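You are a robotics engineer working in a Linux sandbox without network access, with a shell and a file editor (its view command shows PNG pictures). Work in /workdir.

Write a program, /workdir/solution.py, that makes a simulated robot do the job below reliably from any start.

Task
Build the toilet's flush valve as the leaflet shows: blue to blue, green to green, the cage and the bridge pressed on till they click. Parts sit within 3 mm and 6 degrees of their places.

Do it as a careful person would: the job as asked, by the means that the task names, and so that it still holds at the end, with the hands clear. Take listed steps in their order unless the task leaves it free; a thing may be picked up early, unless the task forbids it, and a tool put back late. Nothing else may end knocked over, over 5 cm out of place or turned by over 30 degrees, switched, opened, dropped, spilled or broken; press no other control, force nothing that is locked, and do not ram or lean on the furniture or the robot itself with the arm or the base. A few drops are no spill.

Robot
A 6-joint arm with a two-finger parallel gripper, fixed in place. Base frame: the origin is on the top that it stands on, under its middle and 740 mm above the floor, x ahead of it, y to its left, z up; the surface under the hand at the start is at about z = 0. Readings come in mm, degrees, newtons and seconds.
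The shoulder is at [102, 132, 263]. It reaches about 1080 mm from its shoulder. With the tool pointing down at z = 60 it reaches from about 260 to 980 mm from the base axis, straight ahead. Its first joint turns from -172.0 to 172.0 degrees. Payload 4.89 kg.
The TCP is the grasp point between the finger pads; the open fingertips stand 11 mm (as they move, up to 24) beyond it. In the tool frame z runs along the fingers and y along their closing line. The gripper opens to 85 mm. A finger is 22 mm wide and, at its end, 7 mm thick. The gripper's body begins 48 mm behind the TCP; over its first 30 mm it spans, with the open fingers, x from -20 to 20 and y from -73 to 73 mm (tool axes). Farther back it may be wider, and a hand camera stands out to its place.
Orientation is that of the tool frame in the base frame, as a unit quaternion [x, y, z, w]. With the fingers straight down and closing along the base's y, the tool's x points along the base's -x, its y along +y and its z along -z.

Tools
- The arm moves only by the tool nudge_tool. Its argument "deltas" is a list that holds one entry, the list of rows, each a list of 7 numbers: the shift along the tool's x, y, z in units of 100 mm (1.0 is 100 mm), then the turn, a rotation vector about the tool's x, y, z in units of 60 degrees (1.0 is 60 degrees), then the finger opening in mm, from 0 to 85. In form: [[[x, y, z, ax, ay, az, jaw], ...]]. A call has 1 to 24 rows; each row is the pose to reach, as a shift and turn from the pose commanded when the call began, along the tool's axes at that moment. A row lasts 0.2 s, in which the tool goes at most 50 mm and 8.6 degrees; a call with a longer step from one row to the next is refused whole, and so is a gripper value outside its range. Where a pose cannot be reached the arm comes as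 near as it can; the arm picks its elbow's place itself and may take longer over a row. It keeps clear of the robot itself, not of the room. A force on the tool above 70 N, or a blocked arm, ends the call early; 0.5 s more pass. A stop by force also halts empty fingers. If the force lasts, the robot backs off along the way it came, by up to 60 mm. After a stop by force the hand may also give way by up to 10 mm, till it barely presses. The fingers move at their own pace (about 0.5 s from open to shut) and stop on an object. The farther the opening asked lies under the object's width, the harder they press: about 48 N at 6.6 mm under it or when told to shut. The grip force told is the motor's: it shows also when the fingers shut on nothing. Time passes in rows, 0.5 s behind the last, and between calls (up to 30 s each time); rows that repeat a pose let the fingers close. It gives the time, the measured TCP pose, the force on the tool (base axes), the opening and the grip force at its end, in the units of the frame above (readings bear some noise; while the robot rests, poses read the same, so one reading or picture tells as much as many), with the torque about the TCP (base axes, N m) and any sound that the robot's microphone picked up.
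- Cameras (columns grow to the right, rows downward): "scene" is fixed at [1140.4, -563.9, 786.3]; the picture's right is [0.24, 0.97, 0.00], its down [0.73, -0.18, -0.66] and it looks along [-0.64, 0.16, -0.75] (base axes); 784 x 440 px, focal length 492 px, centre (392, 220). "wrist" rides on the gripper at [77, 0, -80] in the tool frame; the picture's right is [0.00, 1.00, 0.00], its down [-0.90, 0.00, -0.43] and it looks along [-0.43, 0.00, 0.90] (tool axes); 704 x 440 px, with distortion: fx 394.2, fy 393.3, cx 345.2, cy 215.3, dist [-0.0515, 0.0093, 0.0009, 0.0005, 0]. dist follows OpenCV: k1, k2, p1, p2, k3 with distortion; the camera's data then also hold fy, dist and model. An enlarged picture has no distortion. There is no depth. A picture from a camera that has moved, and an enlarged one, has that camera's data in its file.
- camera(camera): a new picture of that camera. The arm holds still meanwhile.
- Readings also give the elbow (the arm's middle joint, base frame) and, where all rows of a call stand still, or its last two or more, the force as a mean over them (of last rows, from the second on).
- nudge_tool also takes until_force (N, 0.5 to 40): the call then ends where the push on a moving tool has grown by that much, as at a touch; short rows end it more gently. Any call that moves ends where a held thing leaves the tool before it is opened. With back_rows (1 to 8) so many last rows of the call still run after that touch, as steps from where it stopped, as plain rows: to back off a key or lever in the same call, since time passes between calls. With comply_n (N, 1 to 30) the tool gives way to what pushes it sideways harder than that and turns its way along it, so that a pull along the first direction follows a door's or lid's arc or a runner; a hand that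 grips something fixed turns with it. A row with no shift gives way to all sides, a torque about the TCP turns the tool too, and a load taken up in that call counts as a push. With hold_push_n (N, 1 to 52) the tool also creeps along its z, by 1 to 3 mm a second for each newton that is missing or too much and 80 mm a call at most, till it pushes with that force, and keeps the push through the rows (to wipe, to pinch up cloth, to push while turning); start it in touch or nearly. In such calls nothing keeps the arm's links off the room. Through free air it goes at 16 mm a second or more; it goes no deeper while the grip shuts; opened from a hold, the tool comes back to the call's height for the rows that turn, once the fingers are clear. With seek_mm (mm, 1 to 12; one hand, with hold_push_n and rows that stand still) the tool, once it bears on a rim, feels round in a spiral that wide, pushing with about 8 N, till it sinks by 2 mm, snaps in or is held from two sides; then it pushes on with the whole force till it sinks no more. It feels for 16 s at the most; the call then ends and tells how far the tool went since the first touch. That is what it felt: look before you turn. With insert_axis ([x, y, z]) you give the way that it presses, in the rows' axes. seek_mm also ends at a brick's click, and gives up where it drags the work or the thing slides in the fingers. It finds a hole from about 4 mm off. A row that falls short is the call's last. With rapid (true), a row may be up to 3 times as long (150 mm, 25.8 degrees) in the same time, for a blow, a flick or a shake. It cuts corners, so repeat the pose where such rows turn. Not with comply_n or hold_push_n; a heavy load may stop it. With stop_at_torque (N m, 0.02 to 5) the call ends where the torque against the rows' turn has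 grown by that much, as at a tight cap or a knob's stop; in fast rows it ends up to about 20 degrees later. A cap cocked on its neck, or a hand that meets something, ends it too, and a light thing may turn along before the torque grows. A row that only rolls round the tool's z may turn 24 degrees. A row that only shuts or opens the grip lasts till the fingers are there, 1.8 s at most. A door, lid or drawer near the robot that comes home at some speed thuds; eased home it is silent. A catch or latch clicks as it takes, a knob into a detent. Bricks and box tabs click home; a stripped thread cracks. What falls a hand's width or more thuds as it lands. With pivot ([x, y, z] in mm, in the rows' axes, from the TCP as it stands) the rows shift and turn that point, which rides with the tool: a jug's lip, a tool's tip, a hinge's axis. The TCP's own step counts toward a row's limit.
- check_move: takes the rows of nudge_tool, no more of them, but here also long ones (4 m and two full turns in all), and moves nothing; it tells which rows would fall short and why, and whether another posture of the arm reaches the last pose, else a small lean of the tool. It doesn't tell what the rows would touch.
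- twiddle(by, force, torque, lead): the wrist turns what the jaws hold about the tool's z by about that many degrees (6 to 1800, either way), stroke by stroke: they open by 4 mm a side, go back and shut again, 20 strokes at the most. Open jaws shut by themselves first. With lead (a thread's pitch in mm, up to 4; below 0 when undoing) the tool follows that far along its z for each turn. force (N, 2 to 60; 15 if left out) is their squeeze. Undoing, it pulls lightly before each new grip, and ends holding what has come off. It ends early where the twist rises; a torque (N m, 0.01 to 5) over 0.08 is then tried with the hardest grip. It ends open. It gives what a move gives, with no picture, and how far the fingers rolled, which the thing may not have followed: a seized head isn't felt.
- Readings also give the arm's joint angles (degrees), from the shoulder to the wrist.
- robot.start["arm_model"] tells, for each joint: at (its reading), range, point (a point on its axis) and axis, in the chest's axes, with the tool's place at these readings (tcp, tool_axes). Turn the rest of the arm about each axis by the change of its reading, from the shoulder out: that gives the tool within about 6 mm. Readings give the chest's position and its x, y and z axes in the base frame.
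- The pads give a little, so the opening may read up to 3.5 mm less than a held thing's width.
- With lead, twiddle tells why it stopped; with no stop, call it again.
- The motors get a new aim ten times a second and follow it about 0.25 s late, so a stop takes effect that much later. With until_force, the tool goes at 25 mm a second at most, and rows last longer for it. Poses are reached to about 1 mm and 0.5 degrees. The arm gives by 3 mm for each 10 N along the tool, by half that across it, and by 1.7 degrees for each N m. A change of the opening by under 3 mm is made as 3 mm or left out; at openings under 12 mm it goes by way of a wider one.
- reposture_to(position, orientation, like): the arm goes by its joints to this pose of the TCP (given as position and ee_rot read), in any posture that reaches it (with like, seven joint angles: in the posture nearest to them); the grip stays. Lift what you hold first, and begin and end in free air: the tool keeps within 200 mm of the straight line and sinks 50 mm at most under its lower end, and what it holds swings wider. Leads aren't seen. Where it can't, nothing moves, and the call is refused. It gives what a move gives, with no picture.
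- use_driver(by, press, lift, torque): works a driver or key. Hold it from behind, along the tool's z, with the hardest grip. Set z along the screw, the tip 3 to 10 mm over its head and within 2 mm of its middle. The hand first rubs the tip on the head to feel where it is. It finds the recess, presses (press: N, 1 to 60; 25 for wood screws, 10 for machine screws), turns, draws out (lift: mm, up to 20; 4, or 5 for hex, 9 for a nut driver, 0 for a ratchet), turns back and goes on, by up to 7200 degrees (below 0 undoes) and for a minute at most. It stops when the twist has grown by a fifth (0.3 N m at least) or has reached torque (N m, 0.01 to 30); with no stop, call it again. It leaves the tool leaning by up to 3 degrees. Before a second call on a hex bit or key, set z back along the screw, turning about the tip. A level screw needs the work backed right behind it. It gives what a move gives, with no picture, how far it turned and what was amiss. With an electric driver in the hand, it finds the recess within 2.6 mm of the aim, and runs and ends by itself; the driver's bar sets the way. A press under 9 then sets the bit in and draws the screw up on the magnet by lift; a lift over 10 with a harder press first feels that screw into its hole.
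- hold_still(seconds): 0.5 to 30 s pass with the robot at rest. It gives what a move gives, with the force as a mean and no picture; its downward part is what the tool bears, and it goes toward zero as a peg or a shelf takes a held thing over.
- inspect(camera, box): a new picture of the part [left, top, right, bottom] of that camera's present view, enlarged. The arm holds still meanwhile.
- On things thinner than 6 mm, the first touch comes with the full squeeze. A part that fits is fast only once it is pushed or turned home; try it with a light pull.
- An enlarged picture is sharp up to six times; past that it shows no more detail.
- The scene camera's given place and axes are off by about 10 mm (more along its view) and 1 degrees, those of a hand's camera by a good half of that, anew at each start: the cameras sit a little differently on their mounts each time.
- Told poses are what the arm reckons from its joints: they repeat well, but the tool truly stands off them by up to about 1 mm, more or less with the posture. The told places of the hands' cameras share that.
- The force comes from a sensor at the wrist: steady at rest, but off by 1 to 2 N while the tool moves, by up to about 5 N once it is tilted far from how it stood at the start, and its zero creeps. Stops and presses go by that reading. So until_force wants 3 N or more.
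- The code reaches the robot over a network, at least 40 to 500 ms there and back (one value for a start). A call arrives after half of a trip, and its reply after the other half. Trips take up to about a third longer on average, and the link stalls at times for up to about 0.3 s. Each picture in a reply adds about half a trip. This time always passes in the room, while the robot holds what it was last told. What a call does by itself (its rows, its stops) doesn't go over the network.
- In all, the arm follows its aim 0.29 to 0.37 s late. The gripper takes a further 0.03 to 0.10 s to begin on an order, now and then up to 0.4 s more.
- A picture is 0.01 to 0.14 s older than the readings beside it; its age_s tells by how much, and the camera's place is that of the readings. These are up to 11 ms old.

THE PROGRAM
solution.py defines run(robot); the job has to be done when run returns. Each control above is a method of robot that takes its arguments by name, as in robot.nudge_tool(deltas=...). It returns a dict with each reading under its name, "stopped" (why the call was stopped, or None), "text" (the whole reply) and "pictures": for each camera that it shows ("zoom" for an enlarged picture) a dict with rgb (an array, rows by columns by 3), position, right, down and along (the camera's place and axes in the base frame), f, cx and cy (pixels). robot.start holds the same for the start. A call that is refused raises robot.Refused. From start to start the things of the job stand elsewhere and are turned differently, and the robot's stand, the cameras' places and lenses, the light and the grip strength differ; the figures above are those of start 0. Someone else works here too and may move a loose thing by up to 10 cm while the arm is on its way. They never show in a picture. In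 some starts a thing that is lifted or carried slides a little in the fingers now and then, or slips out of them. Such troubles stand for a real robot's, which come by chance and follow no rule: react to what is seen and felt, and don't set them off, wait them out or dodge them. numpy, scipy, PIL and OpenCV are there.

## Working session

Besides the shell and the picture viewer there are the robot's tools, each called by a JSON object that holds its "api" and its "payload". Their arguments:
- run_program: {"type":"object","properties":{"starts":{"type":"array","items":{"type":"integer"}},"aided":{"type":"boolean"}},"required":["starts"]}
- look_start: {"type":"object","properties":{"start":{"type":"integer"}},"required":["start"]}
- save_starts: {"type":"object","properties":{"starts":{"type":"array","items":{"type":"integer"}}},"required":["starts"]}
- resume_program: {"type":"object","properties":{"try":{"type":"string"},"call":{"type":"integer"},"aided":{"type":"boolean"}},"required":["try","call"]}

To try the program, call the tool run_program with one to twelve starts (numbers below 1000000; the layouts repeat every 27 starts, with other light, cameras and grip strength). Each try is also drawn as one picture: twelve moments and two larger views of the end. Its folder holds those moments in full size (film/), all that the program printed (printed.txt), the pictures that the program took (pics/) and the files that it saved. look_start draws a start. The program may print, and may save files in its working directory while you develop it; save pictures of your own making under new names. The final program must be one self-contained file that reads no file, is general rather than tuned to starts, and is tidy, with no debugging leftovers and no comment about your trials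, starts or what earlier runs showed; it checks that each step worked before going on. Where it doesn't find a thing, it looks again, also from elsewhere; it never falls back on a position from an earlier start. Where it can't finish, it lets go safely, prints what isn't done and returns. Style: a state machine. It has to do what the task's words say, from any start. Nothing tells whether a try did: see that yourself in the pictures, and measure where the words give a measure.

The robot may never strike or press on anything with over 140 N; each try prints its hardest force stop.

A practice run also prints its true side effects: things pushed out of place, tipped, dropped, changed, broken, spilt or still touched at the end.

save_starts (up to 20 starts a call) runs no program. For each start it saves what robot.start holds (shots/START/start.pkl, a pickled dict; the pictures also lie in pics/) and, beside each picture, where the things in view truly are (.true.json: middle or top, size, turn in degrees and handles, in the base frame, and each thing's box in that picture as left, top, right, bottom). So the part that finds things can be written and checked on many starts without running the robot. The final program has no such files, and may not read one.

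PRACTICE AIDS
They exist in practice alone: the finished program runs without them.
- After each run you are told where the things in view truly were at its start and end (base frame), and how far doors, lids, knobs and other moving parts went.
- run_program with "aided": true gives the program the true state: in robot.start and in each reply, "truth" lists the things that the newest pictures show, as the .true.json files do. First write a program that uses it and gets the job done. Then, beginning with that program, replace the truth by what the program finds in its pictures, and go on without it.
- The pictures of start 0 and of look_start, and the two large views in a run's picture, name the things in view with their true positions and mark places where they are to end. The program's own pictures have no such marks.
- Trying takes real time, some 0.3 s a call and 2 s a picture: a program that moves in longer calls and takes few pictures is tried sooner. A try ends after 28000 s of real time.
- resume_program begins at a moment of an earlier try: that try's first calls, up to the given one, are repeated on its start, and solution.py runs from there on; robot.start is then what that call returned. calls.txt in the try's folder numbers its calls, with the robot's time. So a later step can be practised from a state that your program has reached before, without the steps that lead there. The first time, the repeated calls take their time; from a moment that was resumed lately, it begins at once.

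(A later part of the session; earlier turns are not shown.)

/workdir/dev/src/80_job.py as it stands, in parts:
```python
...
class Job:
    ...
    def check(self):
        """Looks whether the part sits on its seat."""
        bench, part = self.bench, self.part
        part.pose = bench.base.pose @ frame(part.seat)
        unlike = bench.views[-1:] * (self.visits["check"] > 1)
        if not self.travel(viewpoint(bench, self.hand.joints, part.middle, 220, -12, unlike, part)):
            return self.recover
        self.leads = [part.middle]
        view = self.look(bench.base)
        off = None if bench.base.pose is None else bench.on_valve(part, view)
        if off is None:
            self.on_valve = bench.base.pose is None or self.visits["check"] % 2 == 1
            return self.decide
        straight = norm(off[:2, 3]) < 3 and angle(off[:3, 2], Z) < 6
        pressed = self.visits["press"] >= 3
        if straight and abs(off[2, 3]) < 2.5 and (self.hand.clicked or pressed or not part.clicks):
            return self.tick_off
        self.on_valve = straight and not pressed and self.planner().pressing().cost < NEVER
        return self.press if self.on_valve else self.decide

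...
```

{"api": "run_program", "payload": {"starts": [0,1,2,3,4,6,7,8,10,11,13,16], "aided": true}}

```text
start 0: the program ran to its end; ended at 476 s after 160 calls; force stops 0; side effects: none; picture: runs/016_start0/film.png
truly, at the start (base frame, mm): flush valve base middle [568.0, -443.0, 63.0], turned 63.0 degrees; valve seal middle [708.0, -674.0, 9.0], turned 161.0 degrees; overflow tube middle [774.0, -630.0, 42.0], turned -66.0 degrees; blue float middle [431.0, -305.0, 18.0], turned -111.0 degrees; green float middle [375.0, -379.0, 18.0], turned 108.0 degrees; large flush button middle [277.0, -287.0, 22.0], turned -95.0 degrees; small flush button middle [293.0, -363.0, 22.0], turned 70.0 degrees; valve cage middle [601.0, -650.0, 47.0], turned 135.0 degrees; button bridge middle [321.0, -143.0, 29.0], turned -44.0 degrees; valve top tray middle [347.0, -311.0, 11.0], turned 135.0 degrees
truly, at the end (base frame, mm): flush valve base middle [568.0, -443.0, 63.0], turned 63.0 degrees; valve seal middle [568.0, -443.0, 35.0], turned 169.0 degrees; overflow tube middle [568.0, -444.0, 64.0], turned 19.0 degrees; blue float middle [543.0, -495.0, 54.0], turned -117.0 degrees; green float middle [594.0, -392.0, 80.0], turned -167.0 degrees; large flush button middle [559.0, -462.0, 134.0], turned -76.0 degrees; small flush button middle [578.0, -425.0, 134.0], turned 133.0 degrees; valve cage middle [568.0, -443.0, 61.0], turned 136.0 degrees; button bridge middle [568.0, -443.0, 122.0], turned 64.0 degrees; valve body tray middle [679.0, -643.0, 9.0], turned 135.0 degrees; flush valve leaflet middle [393.0, -714.0, 133.0], turned 133.0 degrees; valve top tray middle [346.0, -310.0, 11.0], turned 136.0 degrees
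The valve is built.

start 1: the program ran to its end; ended at 631 s after 201 calls; force stops 0; side effects: none; picture: runs/016_start1/film.png
truly, at the start (base frame, mm): flush valve base middle [145.0, -541.0, 63.0], turned -91.0 degrees; valve seal middle [171.0, -359.0, 9.0], turned -90.0 degrees; overflow tube middle [222.0, -257.0, 42.0], turned -151.0 degrees; blue float middle [150.0, -825.0, 18.0], turned -90.0 degrees; green float middle [201.0, -737.0, 18.0], turned -133.0 degrees; large flush button middle [220.0, -845.0, 26.0], turned -90.0 degrees; small flush button middle [297.0, -834.0, 22.0], turned -8.0 degrees; valve cage middle [296.0, -333.0, 33.0], turned 37.0 degrees; button bridge middle [296.0, -697.0, 31.0], turned -100.0 degrees; flush valve leaflet middle [477.0, -485.0, 133.0], turned -90.0 degrees; valve body tray middle [221.0, -314.0, 9.0], turned -90.0 degrees; valve top tray middle [225.0, -785.0, 11.0], turned -90.0 degrees
truly, at the end (base frame, mm): flush valve base middle [145.0, -541.0, 63.0], turned -91.0 degrees; valve seal middle [145.0, -540.0, 35.0], turned -57.0 degrees; overflow tube middle [145.0, -541.0, 64.0], turned -172.0 degrees; blue float middle [146.0, -483.0, 54.0], turned -5.0 degrees; green float middle [145.0, -598.0, 80.0], turned -113.0 degrees; large flush button middle [145.0, -521.0, 134.0], turned -102.0 degrees; small flush button middle [257.0, -882.0, 14.0], turned 91.0 degrees; valve cage middle [145.0, -541.0, 61.0], turned -57.0 degrees; button bridge middle [145.0, -541.0, 122.0], turned -91.0 degrees; valve top tray middle [225.0, -785.0, 11.0], turned -90.0 degrees; tap grease tub middle [380.0, -1110.0, 20.0], turned -110.0 degrees; flush valve leaflet middle [477.0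, -485.0, 133.0], turned -90.0 degrees
Not done: the green button is not fitted

start 2: the program ran to its end; ended at 387 s after 132 calls; force stops 0; side effects: none; picture: runs/016_start2/film.png
truly, at the start (base frame, mm): flush valve base middle [258.0, -501.0, 63.0], turned -132.0 degrees; valve seal middle [262.0, -236.0, 9.0], turned -107.0 degrees; overflow tube middle [366.0, -201.0, 43.0], turned -107.0 degrees; blue float middle [332.0, -706.0, 18.0], turned -98.0 degrees; green float middle [269.0, -706.0, 18.0], turned -45.0 degrees; large flush button middle [261.0, -793.0, 22.0], turned -55.0 degrees; small flush button middle [381.0, -677.0, 22.0], turned 3.0 degrees; valve cage middle [330.0, -271.0, 33.0], turned 123.0 degrees; button bridge middle [450.0, -827.0, 32.0], turned 84.0 degrees; valve body tray middle [286.0, -225.0, 9.0], turned -107.0 degrees; valve top tray middle [325.0, -735.0, 11.0], turned -90.0 degrees
truly, at the end (base frame, mm): flush valve base middle [258.0, -501.0, 63.0], turned -132.0 degrees; overflow tube middle [258.0, -501.0, 64.0], turned -114.0 degrees; blue float middle [297.0, -458.0, 54.0], turned -123.0 degrees; green float middle [220.0, -544.0, 80.0], turned -21.0 degrees; large flush button middle [272.0, -487.0, 134.0], turned -45.0 degrees; small flush button middle [245.0, -516.0, 134.0], turned -6.0 degrees; valve cage middle [258.0, -501.0, 61.0], turned -56.0 degrees; button bridge middle [258.0, -501.0, 122.0], turned -132.0 degrees; valve top tray middle [325.0, -735.0, 11.0], turned -90.0 degrees; flush valve leaflet middle [570.0, -500.0, 133.0], turned -90.0 degrees; valve body tray middle [286.0, -225.0, 9.0], turned -107.0 degrees
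The valve is built.

start 3: the program ran to its end; ended at 367 s after 137 calls; force stops 0; side effects: none; picture: runs/016_start3/film.png
truly, at the start (base frame, mm): flush valve base middle [265.0, -543.0, 63.0], turned -75.0 degrees; valve seal middle [271.0, -305.0, 9.0], turned -15.0 degrees; overflow tube middle [354.0, -271.0, 42.0], turned 15.0 degrees; blue float middle [313.0, -757.0, 18.0], turned 28.0 degrees; green float middle [250.0, -745.0, 18.0], turned -90.0 degrees; large flush button middle [368.0, -845.0, 22.0], turned 5.0 degrees; small flush button middle [381.0, -773.0, 22.0], turned -58.0 degrees; valve cage middle [373.0, -334.0, 47.0], turned -81.0 degrees; button bridge middle [261.0, -934.0, 18.0], turned -8.0 degrees; valve body tray middle [306.0, -293.0, 9.0], turned -81.0 degrees; thread tape reel middle [462.0, 7.0, 23.0], turned -90.0 degrees; thread tape reel middle [460.0, 10.0, 8.0], turned -90.0 degrees; flush valve leaflet middle [570.0, -550.0, 133.0], turned -90.0 degrees
truly, at the end (base frame, mm): flush valve base middle [266.0, -546.0, 63.0], turned -75.0 degrees; valve seal middle [266.0, -546.0, 35.0], turned -75.0 degrees; overflow tube middle [266.0, -546.0, 64.0], turned 13.0 degrees; blue float middle [251.0, -491.0, 54.0], turned 37.0 degrees; green float middle [281.0, -602.0, 80.0], turned -92.0 degrees; large flush button middle [261.0, -527.0, 134.0], turned 4.0 degrees; small flush button middle [270.0, -565.0, 134.0], turned -150.0 degrees; valve cage middle [266.0, -546.0, 61.0], turned -106.0 degrees; button bridge middle [266.0, -546.0, 122.0], turned -75.0 degrees; flush valve leaflet middle [570.0, -550.0, 133.0], turned -90.0 degrees; valve top tray middle [325.0, -785.0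, 11.0], turned -90.0 degrees; valve body tray middle [306.0, -293.0, 9.0], turned -81.0 degrees
The valve is built.

start 4: the program ran to its end; ended at 518 s after 166 calls; force stops 0; side effects: none; picture: runs/016_start4/film.png
truly, at the start (base frame, mm): flush valve base middle [532.0, -438.0, 63.0], turned -122.0 degrees; valve seal middle [736.0, -682.0, 9.0], turned 54.0 degrees; overflow tube middle [760.0, -612.0, 42.0], turned -41.0 degrees; blue float middle [371.0, -230.0, 18.0], turned 135.0 degrees; green float middle [407.0, -317.0, 18.0], turned 72.0 degrees; large flush button middle [245.0, -321.0, 22.0], turned 60.0 degrees; small flush button middle [341.0, -339.0, 22.0], turned -110.0 degrees; valve cage middle [640.0, -614.0, 33.0], turned 8.0 degrees; button bridge middle [323.0, -432.0, 31.0], turned -42.0 degrees
truly, at the end (base frame, mm): flush valve base middle [532.0, -438.0, 63.0], turned -122.0 degrees; valve seal middle [532.0, -438.0, 35.0], turned -9.0 degrees; overflow tube middle [532.0, -438.0, 64.0], turned 5.0 degrees; blue float middle [563.0, -389.0, 54.0], turned 106.0 degrees; green float middle [502.0, -486.0, 80.0], turned 82.0 degrees; large flush button middle [543.0, -421.0, 134.0], turned 94.0 degrees; small flush button middle [521.0, -455.0, 134.0], turned -97.0 degrees; valve cage middle [532.0, -438.0, 61.0], turned -121.0 degrees; button bridge middle [532.0, -438.0, 122.0], turned -122.0 degrees; flush valve leaflet middle [340.0, -650.0, 133.0], turned 135.0 degrees; valve top tray middle [347.0, -311.0, 11.0], turned 135.0 degrees; valve body tray middle [679.0, -643.0, 9.0], turned 135.0 degrees
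The valve is built.

start 6: the program ran to its end; ended at 519 s after 152 calls; force stops 0; side effects: none; picture: runs/016_start6/film.png
truly, at the start (base frame, mm): flush valve base middle [261.0, -555.0, 63.0], turned -94.0 degrees; valve seal middle [246.0, -328.0, 9.0], turned 137.0 degrees; overflow tube middle [398.0, -360.0, 42.0], turned 39.0 degrees; blue float middle [250.0, -825.0, 18.0], turned -90.0 degrees; green float middle [250.0, -745.0, 18.0], turned -90.0 degrees; large flush button middle [355.0, -839.0, 22.0], turned -18.0 degrees; small flush button middle [325.0, -738.0, 22.0], turned -150.0 degrees; valve cage middle [252.0, -247.0, 33.0], turned 24.0 degrees; button bridge middle [320.0, -943.0, 19.0], turned 3.0 degrees; valve body tray middle [325.0, -315.0, 9.0], turned -90.0 degrees; flush valve leaflet middle [584.0, -561.0, 133.0], turned -90.0 degrees; thread tape reel middle [462.0, 7.0, 23.0], turned -90.0 degrees; thread tape reel middle [460.0, 10.0, 8.0], turned -90.0 degrees
truly, at the end (base frame, mm): flush valve base middle [261.0, -555.0, 63.0], turned -94.0 degrees; blue float middle [265.0, -497.0, 54.0], turned -119.0 degrees; green float middle [257.0, -612.0, 80.0], turned -146.0 degrees; large flush button middle [263.0, -535.0, 134.0], turned -17.0 degrees; small flush button middle [260.0, -575.0, 134.0], turned -89.0 degrees; valve cage middle [261.0, -555.0, 61.0], turned -5.0 degrees; button bridge middle [261.0, -555.0, 122.0], turned -94.0 degrees; valve top tray middle [325.0, -785.0, 11.0], turned -90.0 degrees; flush valve leaflet middle [584.0, -561.0, 133.0], turned -90.0 degrees; valve body tray middle [325.0, -315.0, 9.0], turned -90.0 degrees
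The valve is built.

start 7: the program ran to its end; ended at 179 s after 67 calls; force stops 0; side effects: fv seal on the floor; picture: runs/016_start7/film.png
truly, at the start (base frame, mm): flush valve base middle [280.0, -524.0, 63.0], turned 4.0 degrees; valve seal middle [254.0, -373.0, 9.0], turned -86.0 degrees; overflow tube middle [314.0, -257.0, 42.0], turned -57.0 degrees; blue float middle [257.0, -800.0, 18.0], turned 127.0 degrees; green float middle [322.0, -740.0, 18.0], turned -20.0 degrees; large flush button middle [315.0, -837.0, 26.0], turned -91.0 degrees; small flush button middle [390.0, -790.0, 22.0], turned -172.0 degrees; valve cage middle [364.0, -370.0, 47.0], turned -86.0 degrees; button bridge middle [493.0, -821.0, 27.0], turned -160.0 degrees; valve body tray middle [300.0, -325.0, 9.0], turned -86.0 degrees; flush valve leaflet middle [572.0, -534.0, 133.0], turned -90.0 degrees; valve top tray middle [321.0, -777.0, 11.0], turned -91.0 degrees
truly, at the end (base frame, mm): flush valve base middle [280.0, -524.0, 63.0], turned 4.0 degrees; overflow tube middle [314.0, -259.0, 42.0], turned -57.0 degrees; blue float middle [257.0, -800.0, 18.0], turned 127.0 degrees; green float middle [322.0, -740.0, 18.0], turned -20.0 degrees; large flush button middle [315.0, -837.0, 26.0], turned -91.0 degrees; small flush button middle [390.0, -790.0, 22.0], turned -172.0 degrees; valve cage middle [366.0, -371.0, 47.0], turned -85.0 degrees; button bridge middle [493.0, -821.0, 27.0], turned -160.0 degrees; valve body tray middle [299.0, -325.0, 9.0], turned -86.0 degrees; flush valve leaflet middle [572.0, -534.0, 133.0], turned -90.0 degrees
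Not done: the seal is not fitted; the overflow tube is not fitted; the cage is not fitted; the blue float is not fitted; the green float is not fitted; the bridge is not fitted; the blue button is not fitted; the green button is not fitted

start 8: the program ran to its end; ended at 382 s after 129 calls; force stops 0; side effects: none; picture: runs/016_start8/film.png
truly, at the start (base frame, mm): flush valve base middle [699.0, 87.0, 63.0], turned -175.0 degrees; valve seal middle [931.0, 86.0, 9.0], turned -175.0 degrees; overflow tube middle [974.0, -10.0, 42.0], turned -166.0 degrees; blue float middle [425.0, 100.0, 18.0], turned -180.0 degrees; green float middle [505.0, 100.0, 18.0], turned -180.0 degrees; large flush button middle [530.0, 47.0, 22.0], turned 97.0 degrees; small flush button middle [500.0, 7.0, 22.0], turned 7.0 degrees; valve cage middle [885.0, -35.0, 47.0], turned 180.0 degrees; button bridge middle [530.0, -73.0, 31.0], turned 3.0 degrees; flush valve leaflet middle [697.0, -236.0, 133.0], turned -180.0 degrees; valve top tray middle [465.0, 25.0, 11.0], turned -180.0 degrees; tap grease tub middle [140.0, -130.0, 20.0], turned 160.0 degrees; pillowcase middle [362.0, -571.0, 140.0], its own corners [[136.0, -716.0, 141.0], [558.0, -713.0, 140.0], [578.0, -440.0, 140.0], [155.0, -444.0, 140.0]], 100% lying open
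truly, at the end (base frame, mm): flush valve base middle [699.0, 87.0, 63.0], turned -175.0 degrees; valve seal middle [699.0, 87.0, 35.0], turned -172.0 degrees; overflow tube middle [699.0, 87.0, 64.0], turned -160.0 degrees; blue float middle [756.0, 92.0, 54.0], turned -13.0 degrees; green float middle [640.0, 83.0, 80.0], turned -152.0 degrees; large flush button middle [718.0, 89.0, 134.0], turned 106.0 degrees; small flush button middle [678.0, 85.0, 134.0], turned 24.0 degrees; valve cage middle [699.0, 87.0, 61.0], turned -177.0 degrees; button bridge middle [699.0, 87.0, 122.0], turned -175.0 degrees; valve top tray middle [465.0, 25.0, 11.0], turned -180.0 degrees; flush valve leaflet middle [697.0, -236.0, 133.0], turned -180.0 degrees; valve body tray middle [935.0, 25.0, 9.0], turned -180.0 degrees
The valve is built.

start 10: the program ran to its end; ended at 503 s after 170 calls; force stops 0; side effects: none; picture: runs/016_start10/film.png
truly, at the start (base frame, mm): flush valve base middle [228.0, -453.0, 63.0], turned 14.0 degrees; valve seal middle [213.0, -220.0, 9.0], turned -8.0 degrees; overflow tube middle [333.0, -195.0, 43.0], turned -101.0 degrees; blue float middle [200.0, -725.0, 18.0], turned -90.0 degrees; green float middle [202.0, -668.0, 18.0], turned 14.0 degrees; large flush button middle [326.0, -654.0, 22.0], turned -96.0 degrees; small flush button middle [341.0, -698.0, 22.0], turned 22.0 degrees; valve cage middle [316.0, -267.0, 33.0], turned 84.0 degrees; button bridge middle [405.0, -773.0, 32.0], turned 155.0 degrees
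truly, at the end (base frame, mm): flush valve base middle [228.0, -453.0, 63.0], turned 14.0 degrees; valve seal middle [228.0, -453.0, 35.0], turned -9.0 degrees; overflow tube middle [228.0, -453.0, 64.0], turned -129.0 degrees; blue float middle [172.0, -466.0, 54.0], turned -112.0 degrees; green float middle [284.0, -439.0, 80.0], turned 86.0 degrees; large flush button middle [209.0, -457.0, 134.0], turned -101.0 degrees; small flush button middle [248.0, -448.0, 134.0], turned -35.0 degrees; valve cage middle [228.0, -453.0, 61.0], turned 37.0 degrees; button bridge middle [228.0, -453.0, 122.0], turned 14.0 degrees; flush valve leaflet middle [527.0, -358.0, 133.0], turned -90.0 degrees; valve body tray middle [256.0, -226.0, 9.0], turned -101.0 degrees; valve top tray middle [275.0, -685.0, 11.0], turned -90.0 degrees
The valve is built.

start 11: the program ran to its end; ended at 479 s after 142 calls; force stops 0; side effects: none; picture: runs/016_start11/film.png
truly, at the start (base frame, mm): flush valve base middle [268.0, -539.0, 63.0], turned 15.0 degrees; valve seal middle [219.0, -270.0, 9.0], turned -35.0 degrees; overflow tube middle [311.0, -273.0, 43.0], turned -106.0 degrees; blue float middle [288.0, -717.0, 18.0], turned -83.0 degrees; green float middle [197.0, -717.0, 18.0], turned 170.0 degrees; large flush button middle [334.0, -813.0, 22.0], turned -71.0 degrees; small flush button middle [339.0, -767.0, 22.0], turned 51.0 degrees; valve cage middle [285.0, -381.0, 33.0], turned -27.0 degrees; button bridge middle [287.0, -938.0, 24.0], turned 165.0 degrees
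truly, at the end (base frame, mm): flush valve base middle [257.0, -539.0, 63.0], turned 14.0 degrees; valve seal middle [257.0, -539.0, 35.0], turned 27.0 degrees; overflow tube middle [257.0, -539.0, 64.0], turned -125.0 degrees; blue float middle [200.0, -554.0, 54.0], turned -57.0 degrees; green float middle [313.0, -525.0, 80.0], turned -134.0 degrees; large flush button middle [237.0, -545.0, 134.0], turned -80.0 degrees; small flush button middle [276.0, -534.0, 134.0], turned -9.0 degrees; valve cage middle [257.0, -539.0, 61.0], turned -75.0 degrees; button bridge middle [257.0, -539.0, 122.0], turned 14.0 degrees; flush valve leaflet middle [532.0, -519.0, 133.0], turned -91.0 degrees; valve body tray middle [231.0, -298.0, 9.0], turned -106.0 degrees; valve top tray middle [275.0, -785.0, 11.0], turned -90.0 degrees
The valve is built.

start 13: the program ran to its end; ended at 495 s after 158 calls; force stops 0; side effects: none; picture: runs/016_start13/film.png
truly, at the start (base frame, mm): flush valve base middle [427.0, -353.0, 63.0], turned 85.0 degrees; valve seal middle [249.0, -306.0, 9.0], turned -82.0 degrees; overflow tube middle [147.0, -337.0, 42.0], turned 136.0 degrees; blue float middle [725.0, -350.0, 18.0], turned 0.0 degrees; green float middle [645.0, -350.0, 18.0], turned 0.0 degrees; large flush button middle [750.0, -194.0, 22.0], turned 163.0 degrees; small flush button middle [642.0, -288.0, 22.0], turned -129.0 degrees; valve cage middle [222.0, -240.0, 47.0], turned 9.0 degrees; button bridge middle [838.0, -213.0, 18.0], turned -82.0 degrees; flush valve leaflet middle [450.0, -30.0, 133.0], turned 0.0 degrees; valve top tray middle [685.0, -275.0, 11.0], turned 0.0 degrees
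truly, at the end (base frame, mm): flush valve base middle [427.0, -353.0, 63.0], turned 85.0 degrees; valve seal middle [427.0, -352.0, 35.0], turned -96.0 degrees; overflow tube middle [427.0, -353.0, 64.0], turned -11.0 degrees; blue float middle [422.0, -411.0, 54.0], turned -61.0 degrees; green float middle [433.0, -295.0, 80.0], turned -8.0 degrees; large flush button middle [750.0, -195.0, 22.0], turned 164.0 degrees; small flush button middle [642.0, -290.0, 22.0], turned -128.0 degrees; valve cage middle [427.0, -353.0, 61.0], turned 86.0 degrees; button bridge middle [427.0, -353.0, 122.0], turned 85.0 degrees; valve top tray middle [685.0, -277.0, 11.0], turned 0.0 degrees; flush valve leaflet middle [488.0, -42.0, 133.0], turned 1.0 degrees; tap grease tub middle [1010.0, -120.0, 20.0], turned -20.0 degrees
Not done: the blue button is not fitted; the green button is not fitted

start 16: the program ran to its end; ended at 591 s after 181 calls; force stops 0; side effects: none; picture: runs/016_start16/film.png
truly, at the start (base frame, mm): flush valve base middle [235.0, -500.0, 63.0], turned -90.0 degrees; valve seal middle [217.0, -265.0, 9.0], turned 81.0 degrees; overflow tube middle [295.0, -198.0, 42.0], turned 145.0 degrees; blue float middle [200.0, -775.0, 18.0], turned -90.0 degrees; green float middle [209.0, -722.0, 18.0], turned 179.0 degrees; large flush button middle [294.0, -675.0, 22.0], turned 121.0 degrees; small flush button middle [305.0, -759.0, 22.0], turned -124.0 degrees; valve cage middle [355.0, -333.0, 33.0], turned -179.0 degrees; button bridge middle [96.0, -616.0, 19.0], turned -90.0 degrees
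truly, at the end (base frame, mm): flush valve base middle [235.0, -500.0, 63.0], turned -90.0 degrees; valve seal middle [235.0, -500.0, 35.0], turned 24.0 degrees; overflow tube middle [235.0, -500.0, 64.0], turned 167.0 degrees; blue float middle [235.0, -441.0, 54.0], turned -53.0 degrees; green float middle [235.0, -557.0, 80.0], turned 171.0 degrees; large flush button middle [235.0, -479.0, 134.0], turned 113.0 degrees; small flush button middle [235.0, -520.0, 134.0], turned -134.0 degrees; valve cage middle [235.0, -500.0, 61.0], turned -4.0 degrees; button bridge middle [235.0, -500.0, 122.0], turned -90.0 degrees; valve top tray middle [275.0, -735.0, 11.0], turned -90.0 degrees; flush valve leaflet middle [533.0, -481.0, 133.0], turned -90.0 degrees; valve body tray middle [275.0, -265.0, 9.0], turned -90.0 degrees
The valve is built.
```

```bash
cd /workdir; mkdir -p keep; cp -r dev/src keep/src016; cat runs/016_start7/trace.txt | cut -c1-170 | head -70
```

```text
   0.0 #1 v0 survey [seal] cpu4 at [271.5, -518.0, 259.3] w85.1
  15.8 #7 v3 calibrate [seal] cpu3 at [304.9, -552.4, 265.9] w85.1
  26.1 #11 v5 take_stock [seal] cpu15 at [338.2, -328.8, 242.6] w85.1
  26.1 #11 v5 decide [seal] cpu2 at [338.2, -328.8, 242.6] w85.1 cost60 lean0 open27.2 
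  47.0 #13 v6 approach [seal] cpu1 at [242.4, -385.8, 128.9] w27.2 cost61 lean0 open27.2 
      track seal share0.94 [-0.1, -0.3, -0.1] mark0.82
  64.4 #18 v6 grasp [seal] cpu0 at [264.2, -386.4, 134.2] w12.8
  64.4 #18 v6 decide [seal] cpu0 at [264.2, -386.4, 134.2] w12.8 cost61 lean0 open27.2 
  66.3 #19 v6 bring [seal] cpu0 at [292.4, -535.3, 175.2] w9.0 cost14 lean0 open21.2 fit
      #19 stopped in row 6: the held thing left the tool; the commanded pose is now the measured one | thud F[0.0, -0.1, 0.3]
  67.8 #20 v6 slipped [seal] cpu0 at [292.4, -535.2, 175.1] w20.8
      #20 None | thud, thud F[0.3, -0.2, 0.3]
  67.8 #20 v6 decide [seal] cpu0 at [292.4, -535.2, 175.1] w20.8 cost14 lean0 open21.2 fit
  70.4 #22 v7 check [seal] cpu0 at [276.5, -522.4, 158.3] w20.8
      #21 None | thud F[0.0, 0.0, 0.0]
      track base share0.76 [-0.1, 0.2, -0.0] mark0.76 fresh
      off none
  70.4 #22 v7 decide [seal] cpu0 at [276.5, -522.4, 158.3] w20.8 cost14 lean0 open21.2 fit
  78.1 #25 v8 check [seal] cpu1 at [280.5, -526.8, 158.5] w20.8
      track base share0.72 [-0.5, -0.3, -0.0] mark0.76 fresh
      track cage share0.85 [1.4, -1.8, 0.9] mark0.65
      off none
  78.1 #25 v8 decide [seal] cpu0 at [280.5, -526.8, 158.5] w20.8 cost14 lean0 open21.2 fit
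  84.0 #27 v9 search [seal] cpu0 at [288.7, -475.2, 299.2] w20.8
  84.0 #27 v9 decide [seal] cpu0 at [288.7, -475.2, 299.2] w20.8 cost14 lean0 open21.2 fit
  84.0 #27 v9 search [seal] cpu0 at [288.7, -475.2, 299.2] w20.8
  87.5 #29 v10 scan [seal] cpu0 at [444.4, -232.7, 374.6] w20.8
  91.5 #31 v11 search [seal] cpu1 at [484.2, 49.3, 274.5] w20.8
  91.5 #31 v11 decide [seal] cpu0 at [484.2, 49.3, 274.5] w20.8 cost14 lean0 open21.2 fit
  97.0 #33 v12 search [seal] cpu0 at [312.2, -487.1, 328.4] w20.8
  97.0 #33 v12 decide [seal] cpu0 at [312.2, -487.1, 328.4] w20.8 cost14 lean0 open21.2 fit
 102.1 #35 v13 search [seal] cpu0 at [283.2, -745.3, 274.7] w20.8
 102.1 #35 v13 decide [seal] cpu0 at [283.2, -745.3, 274.7] w20.8 cost14 lean0 open21.2 fit
 107.1 #37 v14 search [seal] cpu0 at [270.3, -362.5, 272.5] w20.8
 107.1 #37 v14 decide [seal] cpu0 at [270.3, -362.5, 272.5] w20.8 cost14 lean0 open21.2 fit
 107.1 #37 v14 search [seal] cpu0 at [270.3, -362.5, 272.5] w20.8
 110.0 #39 v15 scan [seal] cpu1 at [209.4, -422.4, 373.4] w20.8
 115.2 #41 v16 search [seal] cpu1 at [498.6, 12.7, 273.9] w20.8
 115.2 #41 v16 decide [seal] cpu0 at [498.6, 12.7, 273.9] w20.8 cost14 lean0 open21.2 fit
 121.0 #43 v17 search [seal] cpu1 at [235.0, -541.8, 329.1] w20.8
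 121.0 #43 v17 decide [seal] cpu0 at [235.0, -541.8, 329.1] w20.8 cost14 lean0 open21.2 fit
 126.4 #45 v18 search [seal] cpu0 at [304.3, -730.1, 275.3] w20.8
 126.4 #45 v18 decide [seal] cpu0 at [304.3, -730.1, 275.3] w20.8 cost14 lean0 open21.2 fit
 131.4 #47 v19 search [seal] cpu0 at [255.6, -342.1, 275.0] w20.8
 131.4 #47 v19 decide [seal] cpu0 at [255.6, -342.1, 275.0] w20.8 cost14 lean0 open21.2 fit
 131.4 #47 v19 search [seal] cpu0 at [255.6, -342.1, 275.0] w20.8
 134.6 #49 v20 scan [seal] cpu1 at [443.3, -230.9, 373.6] w20.8
 138.5 #51 v21 search [seal] cpu1 at [473.6, 9.4, 270.1] w20.8
 138.5 #51 v21 decide [seal] cpu0 at [473.6, 9.4, 270.1] w20.8 cost14 lean0 open21.2 fit
 144.1 #53 v22 search [seal] cpu0 at [230.4, -515.5, 329.5] w20.8
 144.1 #53 v22 decide [seal] cpu0 at [230.4, -515.5, 329.5] w20.8 cost14 lean0 open21.2 fit
 149.2 #55 v23 search [seal] cpu0 at [329.6, -728.3, 274.3] w20.8
 149.2 #55 v23 decide [seal] cpu0 at [329.6, -728.3, 274.3] w20.8 cost14 lean0 open21.2 fit
 154.2 #57 v24 search [seal] cpu1 at [251.0, -316.7, 272.9] w20.8
 154.2 #57 v24 decide [seal] cpu0 at [251.0, -316.7, 272.9] w20.8 cost14 lean0 open21.2 fit
 154.2 #57 v24 search [seal] cpu0 at [251.0, -316.7, 272.9] w20.8
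 157.4 #59 v25 scan [seal] cpu1 at [209.8, -422.8, 373.8] w20.8
 162.7 #61 v26 search [seal] cpu1 at [451.1, 20.9, 273.2] w20.8
 162.7 #61 v26 decide [seal] cpu0 at [451.1, 20.9, 273.2] w20.8 cost14 lean0 open21.2 fit
 168.3 #63 v27 search [seal] cpu0 at [242.2, -493.0, 329.6] w20.8
 168.3 #63 v27 decide [seal] cpu0 at [242.2, -493.0, 329.6] w20.8 cost14 lean0 open21.2 fit
 173.3 #65 v28 search [seal] cpu0 at [352.6, -738.8, 274.4] w20.8
 173.3 #65 v28 decide [seal] cpu0 at [352.6, -738.8, 274.4] w20.8 cost14 lean0 open21.2 fit
 178.4 #67 v29 search [seal] cpu0 at [304.8, -333.6, 276.2] w20.8
 178.4 #67 v29 decide [seal] cpu0 at [304.8, -333.6, 276.2] w20.8 cost14 lean0 open21.2 fit
 178.4 #67 v29 search [seal] cpu0 at [304.8, -333.6, 276.2] w20.8
 178.4 #67 v29 give_up [seal] cpu0 at [304.8, -333.6, 276.2] w20.8
 178.4 #67 v29 finish [seal] cpu0 at [304.8, -333.6, 276.2] w20.8
```

View /workdir/runs/016_start7/film.png

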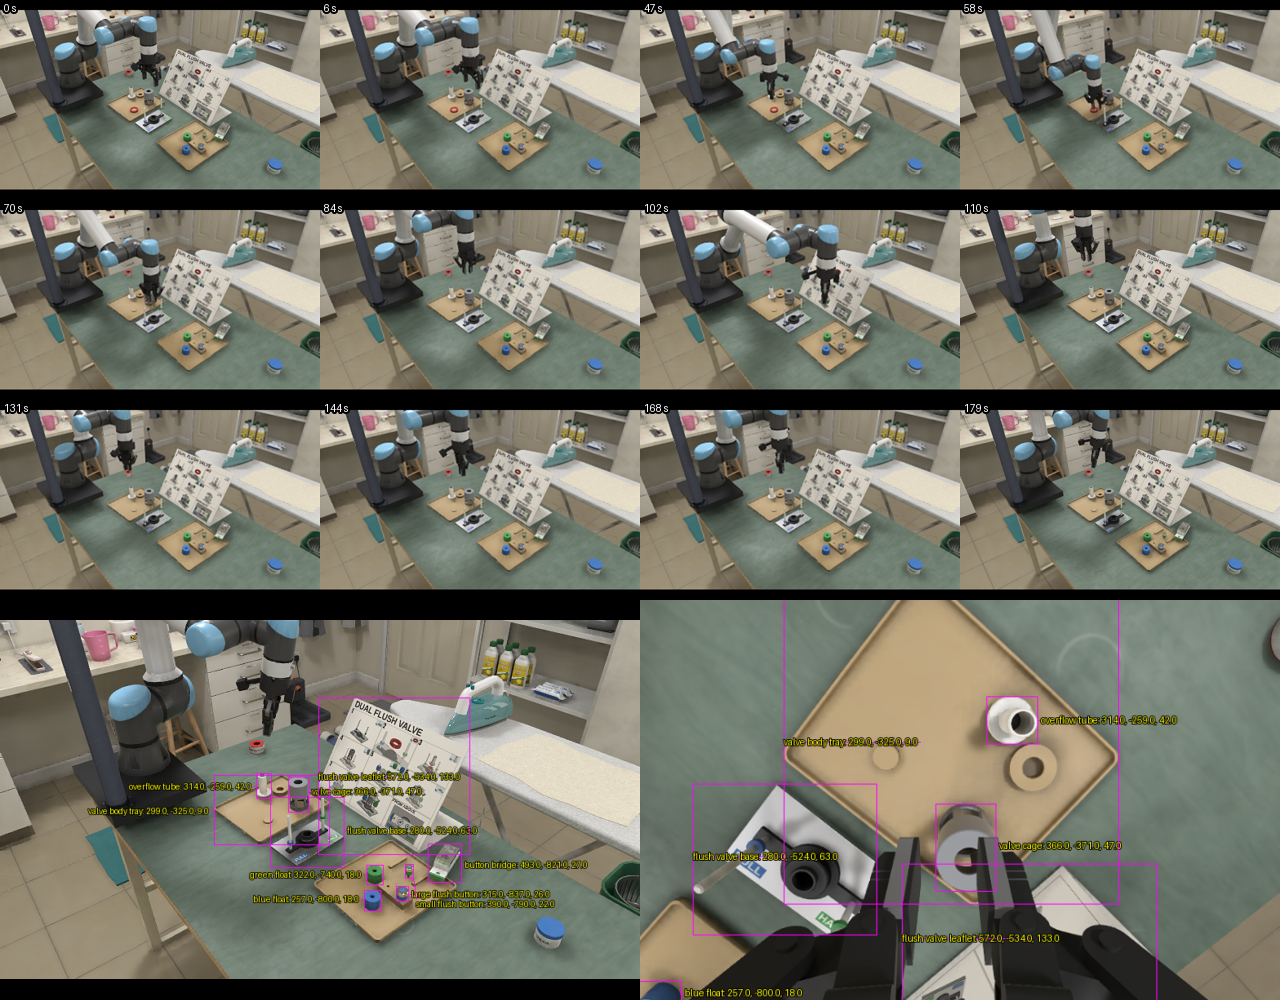

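```bash
cd /workdir; for s in 0 1 2 3 4 6 8 10 11 13 16; do echo "== $s: $(grep -v '^      ' runs/016_start$s/trace.txt | awk '{print $4}' | grep -v decide | sed 's/survey/Sv/;s/calibrate/Ca/;s/take_stock/Ts/;s/approach/a/;s/grasp/g/;s/bring/b/;s/align/l/;s/insert/i/;s/release/r/;s/check/c/;s/tick_off/|/;s/press/p/' | tr '\n' ' ')"; grep -n "thud\|REFUSED\|LOST" runs/016_start$s/trace.txt | cut -c1-170; done
```

```text
== 0: Sv Ca Ts a g b l l i r c | a g b l l i r c | a g b l l i r p c | a g b l i r c | a g b l i r c | a g slipped search a g recover a a g b l l i r p c | search search scan search a g b l i r c | a g b l i r c | finish 
135:      track blue button share1.00 LOST
== 1: Sv Ca Ts a g b l l i r c | a g b l l i r c | a g b l i r a g b l l i r p c | a g b l i r c | a g b l i r c | a g b l i r p c | a g b l i r c | a g recover a search search search search search search search search search search search search search search search search search search search search search search search search search search search search search search give_up finish 
== 2: Sv Ca Ts a g b l slipped c | a g b l l i r c | a g b l l i r p c | a g b l i r c | a g b l i r c | a g b l i r p c | a g b l i r c | a g b l i r c p c | finish 
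== 3: Sv Ca Ts a g b l l i r c | a g b l l i r c | a g b l l i stuck l i stuck r p c | a g b l i r c | a g b l i r c | a g b l i r p c | a g b l i r c | a g b l i r c | finish 
== 4: Sv Ca Ts a g b l l i r c a g b l l i r c | a g b l l i r c | a g b l i r a g b l l i r p c | a g b l i r c | a g b l i r c | a g b l i r p c | a g b l i r c | a g b l i r c p c | finish 
== 6: Sv Ca Ts a g b l l i r c | a g b l l i r c | a a g b l l i r p c | a g b l i r c | a g b l i r c | a g b l i r a g b l i r p c | a g b l i r c | a g b l i r c | finish 
== 8: Sv Ca Ts a g b l l i r c | a g b l l i r c | a g b l l i r p c | a g b l i r c | a g b l i r c | a g b l i r p c | a g b l i r c | a g b l i r c | finish 
== 10: Sv Ca Ts a g b l l i r c search a g b l l i r c p c | a g b l l i r c | a g b l l i r p c | a g b l i r c | a g recover a a g b l i r c | a g b l i r p c | a g b l i r c | a g b l i r c | finish 
== 11: Sv Ca Ts a g b l l i r c | a g b l l i r c | a g b l l i r p c | a g b l i r c | a g b l i r c | a g b l i r p c | a g b l i r c | a g recover a g b l i r c | finish 
== 13: Sv Ca Ts a g b l i r a g b l l i r c | a g b l l i r c | a g b l l i r p c | a g b l i r c | a g b l i r c | a g b l i r p c | a g b l b recover b recover b recover b recover b l i recover b l i recover b l i recover give_up put_back finish 
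== 16: Sv Ca Ts a g recover a a g recover a g b l i r a recover a g b l l i r c | a g slipped search a g b l l i r c | a g b l l i r p c | a g b l i r c | a g b l i r c | a g b recover b l l i r p c | a g b l i r c | a g b l i r c | finish 
```

```bash
cd /workdir; cat > tmp/tr.sh <<'E'
#!/bin/sh
# tr.sh RUN START PART [n]
awk -v p="[$3" 'substr($0,1,6)!="      "{on=index($0,p)>0} on' runs/$1_start$2/trace.txt | grep -v ' decide .* w[0-9.]* cost.*fit$' | sed 's/; the commanded pose is now the measured one//; s/ \[[a-z ]*\] cpu/ c/; s/stopped in row/row/' | cut -c1-150 | head -${4:-40}
E
chmod +x tmp/tr.sh; echo 0; tmp/tr.sh 016 0 bridge 34; echo 1; tmp/tr.sh 016 1 "green button" 12; echo 2; tmp/tr.sh 016 2 seal; echo 4; tmp/tr.sh 016 4 seal;  echo 10; tmp/tr.sh 016 10 seal 50
```

```text
0
 250.3 #90 v23 tick_off c0 at [619.3, -383.2, 212.8] w45.1
 250.3 #90 v23 decide c8 at [619.3, -383.2, 212.8] w45.1 cost43 lean7 open60 
 264.4 #92 v24 approach c2 at [322.3, -144.5, 123.5] w60.5 cost37 lean7 open60 
      track bridge share1.00 [-0.5, 0.4, -0.8] mark0.82
 276.4 #95 v24 grasp c0 at [320.9, -143.7, 88.6] w30.8
      #95 row 6: the held thing left the tool | None F[0.1, -0.4, -0.3]
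 279.8 #97 v24 slipped c0 at [320.8, -143.2, 128.5] w45.5
 279.8 #97 v24 decide c0 at [320.8, -143.2, 128.5] w45.5 cost37 lean7 open60 
 284.3 #99 v25 search c1 at [361.1, -120.0, 276.8] w45.5
 284.3 #99 v25 decide c1 at [361.1, -120.0, 276.8] w45.5 cost44 lean7 open60 
 292.0 #101 v26 approach c2 at [320.7, -143.2, 124.7] w59.6 cost37 lean7 open60 
      track bridge share1.00 [-0.3, -0.4, -0.3] mark0.83
 302.6 #104 v26 grasp c0 at [320.4, -143.0, 38.5] w59.6
 305.9 #105 v26 recover c0 at [320.4, -143.0, 189.8] w59.6
 305.9 #105 v26 decide c1 at [320.4, -143.0, 189.8] w59.6 cost38 lean7 open60 
 308.5 #107 v27 approach c2 at [320.2, -143.5, 125.5] w59.6 cost38 lean7 open60 
      track bridge share1.00 [-56.5, 54.4, -10.5] mark0.83 fresh
 308.5 #107 v27 decide c21 at [320.2, -143.5, 125.5] w59.6 cost114 lean45 open60 
 335.8 #109 v28 approach c2 at [278.0, -103.0, 125.8] w59.6 cost114 lean45 open60 
      track bridge share0.81 [-0.5, -0.1, 0.3] mark0.81
 349.5 #113 v28 grasp c0 at [277.0, -102.5, 137.5] w38.1
 349.5 #113 v28 decide c0 at [277.0, -102.5, 137.5] w38.1 cost114 lean45 open60 
 356.8 #115 v28 bring c0 at [624.4, -331.5, 243.4] w38.1 cost46 lean45 open46 fit
 361.6 #118 v29 align c0 at [577.0, -425.4, 165.9] w38.1 cost40 lean45 open46 fit
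      held [0.1, -0.5, -1.0] [-0.1, -0.1, -0.0] share0.67 mark0.80
 361.6 #119 v30 align c0 at [577.4, -425.9, 166.1] w38.1 cost39 lean45 open46 fit
      held [-0.1, -0.0, -0.2] [-0.2, 0.1, 0.0] share0.66 mark0.82
 365.5 #120 v30 insert c0 at [577.3, -425.0, 138.7] w38.1
 369.5 #122 v30 release c0 at [576.3, -424.7, 166.5] w46.4
 382.6 #127 v30 press c0 at [568.1, -443.6, 181.6] w0.0
      #124 row 5: the force on the tool changed by as much as was asked; the commanded pos | None F[0.3, -0.6, 0.5]
      #126 None | snap F[-7.7, 8.4, 36.7]
 382.6 #127 v30 decide c0 at [568.1, -443.6, 181.6] w0.0 cost8 lean0 openNone 
 384.8 #129 v31 check c1 at [543.9, -453.8, 254.8] w0.0
1
 389.3 #132 v31 tick_off c0 at [147.1, -502.1, 253.8] w35.5
 389.3 #132 v31 decide c4 at [147.1, -502.1, 253.8] w35.5 cost34 lean6 open40.6 
 398.1 #134 v32 approach c1 at [297.8, -831.8, 127.0] w40.5 cost29 lean0 open40.6 
      track green button share1.00 [0.1, 1.6, -0.7] mark0.53
 407.7 #137 v32 grasp c0 at [296.7, -833.1, 52.1] w40.5
 410.9 #138 v32 recover c0 at [296.6, -833.4, 192.0] w40.5
 410.9 #138 v32 decide c3 at [296.6, -833.4, 192.0] w40.5 cost30 lean0 open40.6 
 415.8 #140 v33 approach c1 at [297.8, -834.0, 127.7] w40.5 cost30 lean0 open40.6 
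      track green button share1.00 [-39.5, -48.6, -8.1] mark0.60 fresh
 415.8 #140 v33 decide c2 at [297.8, -834.0, 127.7] w40.5
 427.1 #143 v34 search c1 at [250.0, -870.9, 279.1] w40.5
      track green button share1.00 [-0.4, -0.2, -0.3] mark0.62
2
   0.0 #1 v0 survey c3 at [148.2, -474.1, 301.2] w85.3
  15.6 #7 v3 calibrate c3 at [305.2, -473.3, 266.1] w85.3
  26.3 #11 v5 take_stock c17 at [348.8, -739.2, 244.0] w85.3
  26.3 #11 v5 decide c2 at [348.8, -739.2, 244.0] w85.3 cost65 lean0 open27.2 
  50.0 #13 v6 approach c1 at [259.7, -254.0, 129.7] w26.6 cost61 lean0 open27.2 
      track seal share1.00 [0.2, 0.9, -0.7] mark0.84
      track cage share0.72 [0.4, 0.9, -0.8] mark0.76
  63.0 #17 v6 grasp c0 at [260.0, -253.2, 132.0] w11.9
  63.0 #17 v6 decide c0 at [260.0, -253.2, 132.0] w11.9 cost61 lean0 open27.2 
  67.4 #18 v6 bring c0 at [274.1, -505.3, 172.4] w11.9 cost23 lean0 open21.2 fit
  72.0 #20 v7 align c0 at [274.3, -504.3, 101.5] w7.9 cost19 lean1 open21.2 fit
      held [1.0, -0.2, -1.1] [-0.3, -1.4, -0.0] share0.74 mark0.76
      track base share0.88 [-0.3, 0.2, 0.0] mark0.73 fresh
      #20 row 17: the held thing left the tool; the commanded pose is now the measured on | None F[0.0, 0.2, 0.1]
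  75.7 #22 v7 slipped c0 at [274.1, -504.1, 170.7] w20.9
  79.1 #24 v8 check c0 at [273.0, -489.8, 156.8] w20.9
      track base share0.76 [-0.4, -0.3, 0.0] mark0.75 fresh
      off [-0.1, -0.0, -0.4] tilt0.5 r0.70 base0.62
4
   0.0 #1 v0 survey c3 at [571.1, -69.0, 350.7] w85.2
  22.9 #8 v3 calibrate c3 at [564.5, -417.4, 265.9] w85.2
  34.8 #12 v5 take_stock c16 at [391.8, -305.2, 249.9] w85.2
  34.8 #12 v5 decide c4 at [391.8, -305.2, 249.9] w85.2 cost104 lean12 open27.2 
  60.0 #14 v6 approach c2 at [709.6, -673.1, 143.3] w27.6 cost102 lean12 open27.2 
      track seal share1.00 [-0.1, 0.0, -0.4] mark0.84
  84.4 #20 v6 grasp c0 at [714.6, -679.3, 135.4] w13.7
  84.4 #20 v6 decide c0 at [714.6, -679.3, 135.4] w13.7 cost102 lean12 open27.2 
  87.7 #21 v6 bring c0 at [515.1, -437.0, 175.0] w13.7 cost17 lean0 open21.2 fit
  96.2 #24 v7 align c1 at [512.8, -440.5, 78.7] w13.7 cost16 lean4 open21.2 fit
      held [2.0, -0.3, -7.9] [3.6, 1.8, 0.4] share0.75 mark0.58
      track base share0.79 [-0.1, -0.2, -0.0] mark0.72 fresh
  96.2 #25 v8 align c0 at [512.8, -440.0, 78.5] w13.7 cost16 lean6 open21.2 fit
      held [0.5, -0.1, -0.1] [2.8, -1.2, 0.9] share0.74 mark0.61
      track base share0.54 [-0.3, 0.2, -0.0] mark0.74 fresh
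  99.7 #26 v8 insert c0 at [509.6, -439.8, 66.0] w13.7
 104.9 #28 v8 release c0 at [509.7, -439.3, 169.9] w21.6
 107.3 #30 v9 check c1 at [536.5, -436.6, 164.0] w21.6
      track base share0.77 [0.3, -0.1, -0.0] mark0.69 fresh
      off [2.6, -0.9, 3.4] tilt13.0 r0.71 base0.60
 107.3 #30 v9 decide c1 at [536.5, -436.6, 164.0] w21.6 cost80 lean12 open27.2 
 111.7 #32 v10 approach c1 at [548.8, -445.2, 131.5] w27.6 cost79 lean9 open27.2 
      track seal share1.00 [-0.3, 0.0, -0.5] mark0.84
 123.0 #35 v10 grasp c0 at [548.6, -441.2, 135.0] w13.9
 123.0 #35 v10 decide c0 at [548.6, -441.2, 135.0] w13.9 cost79 lean9 open27.2 
 127.3 #36 v10 bring c0 at [541.2, -453.1, 173.7] w13.9 cost20 lean0 open21.2 fit
 136.4 #39 v11 align c1 at [541.1, -454.7, 69.9] w13.7 cost19 lean5 open21.2 fit
      held [1.1, -0.4, -1.8] [-5.1, -1.7, 0.1] share0.75 mark0.69
      track base share0.85 [-0.2, -0.1, -0.0] mark0.73 fresh
      track cage share0.83 [5.6, 10.5, -1.0] mark0.72 fresh
 136.4 #40 v12 align c0 at [541.5, -454.3, 69.9] w13.7 cost22 lean7 open21.2 fit
      held [-0.5, -0.4, 0.6] [-2.1, 0.8, 0.9] share0.74 mark0.80
      track base share0.55 [-0.0, 0.1, -0.0] mark0.70 fresh
 139.7 #41 v12 insert c0 at [540.9, -455.8, 59.4] w13.7
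 144.5 #43 v12 release c0 at [540.9, -455.5, 171.4] w20.9
 151.8 #46 v13 check c1 at [529.8, -439.1, 163.2] w20.9
      track base share0.73 [-0.0, 0.4, -0.0] mark0.76 fresh
      off [0.0, -0.1, 0.9] tilt0.9 r0.73 base0.64
10
   6.6 #2 v0 survey c3 at [208.3, -422.2, 373.3] w85.2
  20.2 #8 v3 calibrate c3 at [243.4, -451.7, 265.9] w85.2
  30.8 #12 v5 take_stock c17 at [280.8, -200.9, 252.4] w85.2
  30.8 #12 v5 decide c3 at [280.8, -200.9, 252.4] w85.2 cost88 lean6 open27.2 
  53.9 #14 v6 approach c1 at [222.5, -235.7, 131.3] w27.1 cost85 lean6 open27.2 
      track seal share1.00 [0.0, -0.1, -0.1] mark0.82
  66.9 #18 v6 grasp c0 at [222.1, -236.3, 134.2] w13.7
  66.9 #18 v6 decide c0 at [222.1, -236.3, 134.2] w13.7 cost85 lean6 open27.2 
  69.8 #19 v6 bring c0 at [236.2, -467.2, 173.9] w13.7 cost17 lean0 open21.2 fit
  77.4 #22 v7 align c0 at [237.9, -467.4, 72.4] w13.7 cost14 lean3 open21.2 fit
      held [1.3, 0.3, -2.2] [3.0, -1.2, -0.0] share0.71 mark0.71
      track base share0.78 [-0.5, -0.1, -0.0] mark0.70 fresh
  77.4 #23 v8 align c0 at [238.2, -467.0, 72.2] w13.7 cost14 lean5 open21.2 fit
      held [2.4, 0.3, -3.2] [1.5, -0.1, -0.0] share0.67 mark0.35
      track base share0.49 [0.5, -0.5, -0.0] mark0.67 fresh
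  80.5 #24 v8 insert c0 at [240.0, -468.5, 64.0] w13.2
  85.5 #26 v8 release c0 at [240.2, -468.2, 168.4] w21.6
  87.8 #28 v9 check c0 at [230.6, -446.0, 169.1] w21.6
      track base share0.82 [-0.5, 0.2, 0.0] mark0.71 fresh
      off [1.0, 0.0, -0.4] tilt10.2 r0.69 base0.60
  87.8 #28 v9 decide c2 at [230.6, -446.0, 169.1] w21.6
  95.1 #30 v10 search c1 at [209.6, -399.7, 308.6] w21.6
      track seal share0.86 [1.1, 0.5, 3.1] mark0.83
  95.1 #30 v10 decide c1 at [209.6, -399.7, 308.6] w21.6 cost81 lean9 open27.2 
 104.4 #33 v11 approach c1 at [218.6, -437.2, 130.7] w27.6 cost79 lean11 open27.2 
      track seal share1.00 [0.3, 0.2, 1.0] mark0.84
 115.1 #36 v11 grasp c0 at [218.7, -434.8, 136.0] w13.7
 115.1 #36 v11 decide c0 at [218.7, -434.8, 136.0] w13.7 cost79 lean11 open27.2 
 117.2 #37 v11 bring c0 at [216.2, -440.0, 175.2] w13.7 cost15 lean0 open21.2 fit
 124.9 #40 v12 align c0 at [214.3, -438.3, 73.4] w13.2 cost16 lean5 open21.2 fit
      held [1.8, 0.4, -4.5] [4.9, -1.3, -0.0] share0.72 mark0.63
      track base share0.87 [0.3, 0.4, -0.0] mark0.71 fresh
 124.9 #41 v13 align c0 at [214.7, -437.8, 73.4] w13.2 cost16 lean6 open21.2 fit
      held [-0.2, -0.4, -1.1] [1.2, 1.9, -0.0] share0.72 mark0.40
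      track base share0.58 [0.2, 0.1, -0.0] mark0.69 fresh
 128.0 #42 v13 insert c0 at [212.0, -439.4, 63.0] w13.2
 132.9 #44 v13 release c0 at [212.7, -439.2, 170.5] w21.6
 142.0 #47 v14 check c1 at [227.7, -444.2, 168.7] w21.6
      track base share0.76 [-0.4, -0.4, -0.0] mark0.67 fresh
      off [-0.3, 0.8, 5.6] tilt1.6 r0.55 base0.59
 153.8 #51 v14 press c0 at [228.9, -451.9, 103.1] w32.4
      #50 row 5: the force on the tool changed by as much as was asked; the commanded pos | None F[0.1, -0.1, 0.3]
 153.8 #51 v14 decide c0 at [228.9, -451.9, 103.1] w32.4 cost8 lean0 openNone 
 161.8 #54 v15 check c0 at [223.9, -455.9, 168.1] w32.4
      track base share0.72 [0.1, 0.3, -0.0] mark0.75 fresh
      off [-0.0, -0.1, -1.1] tilt1.0 r0.73 base0.63
```

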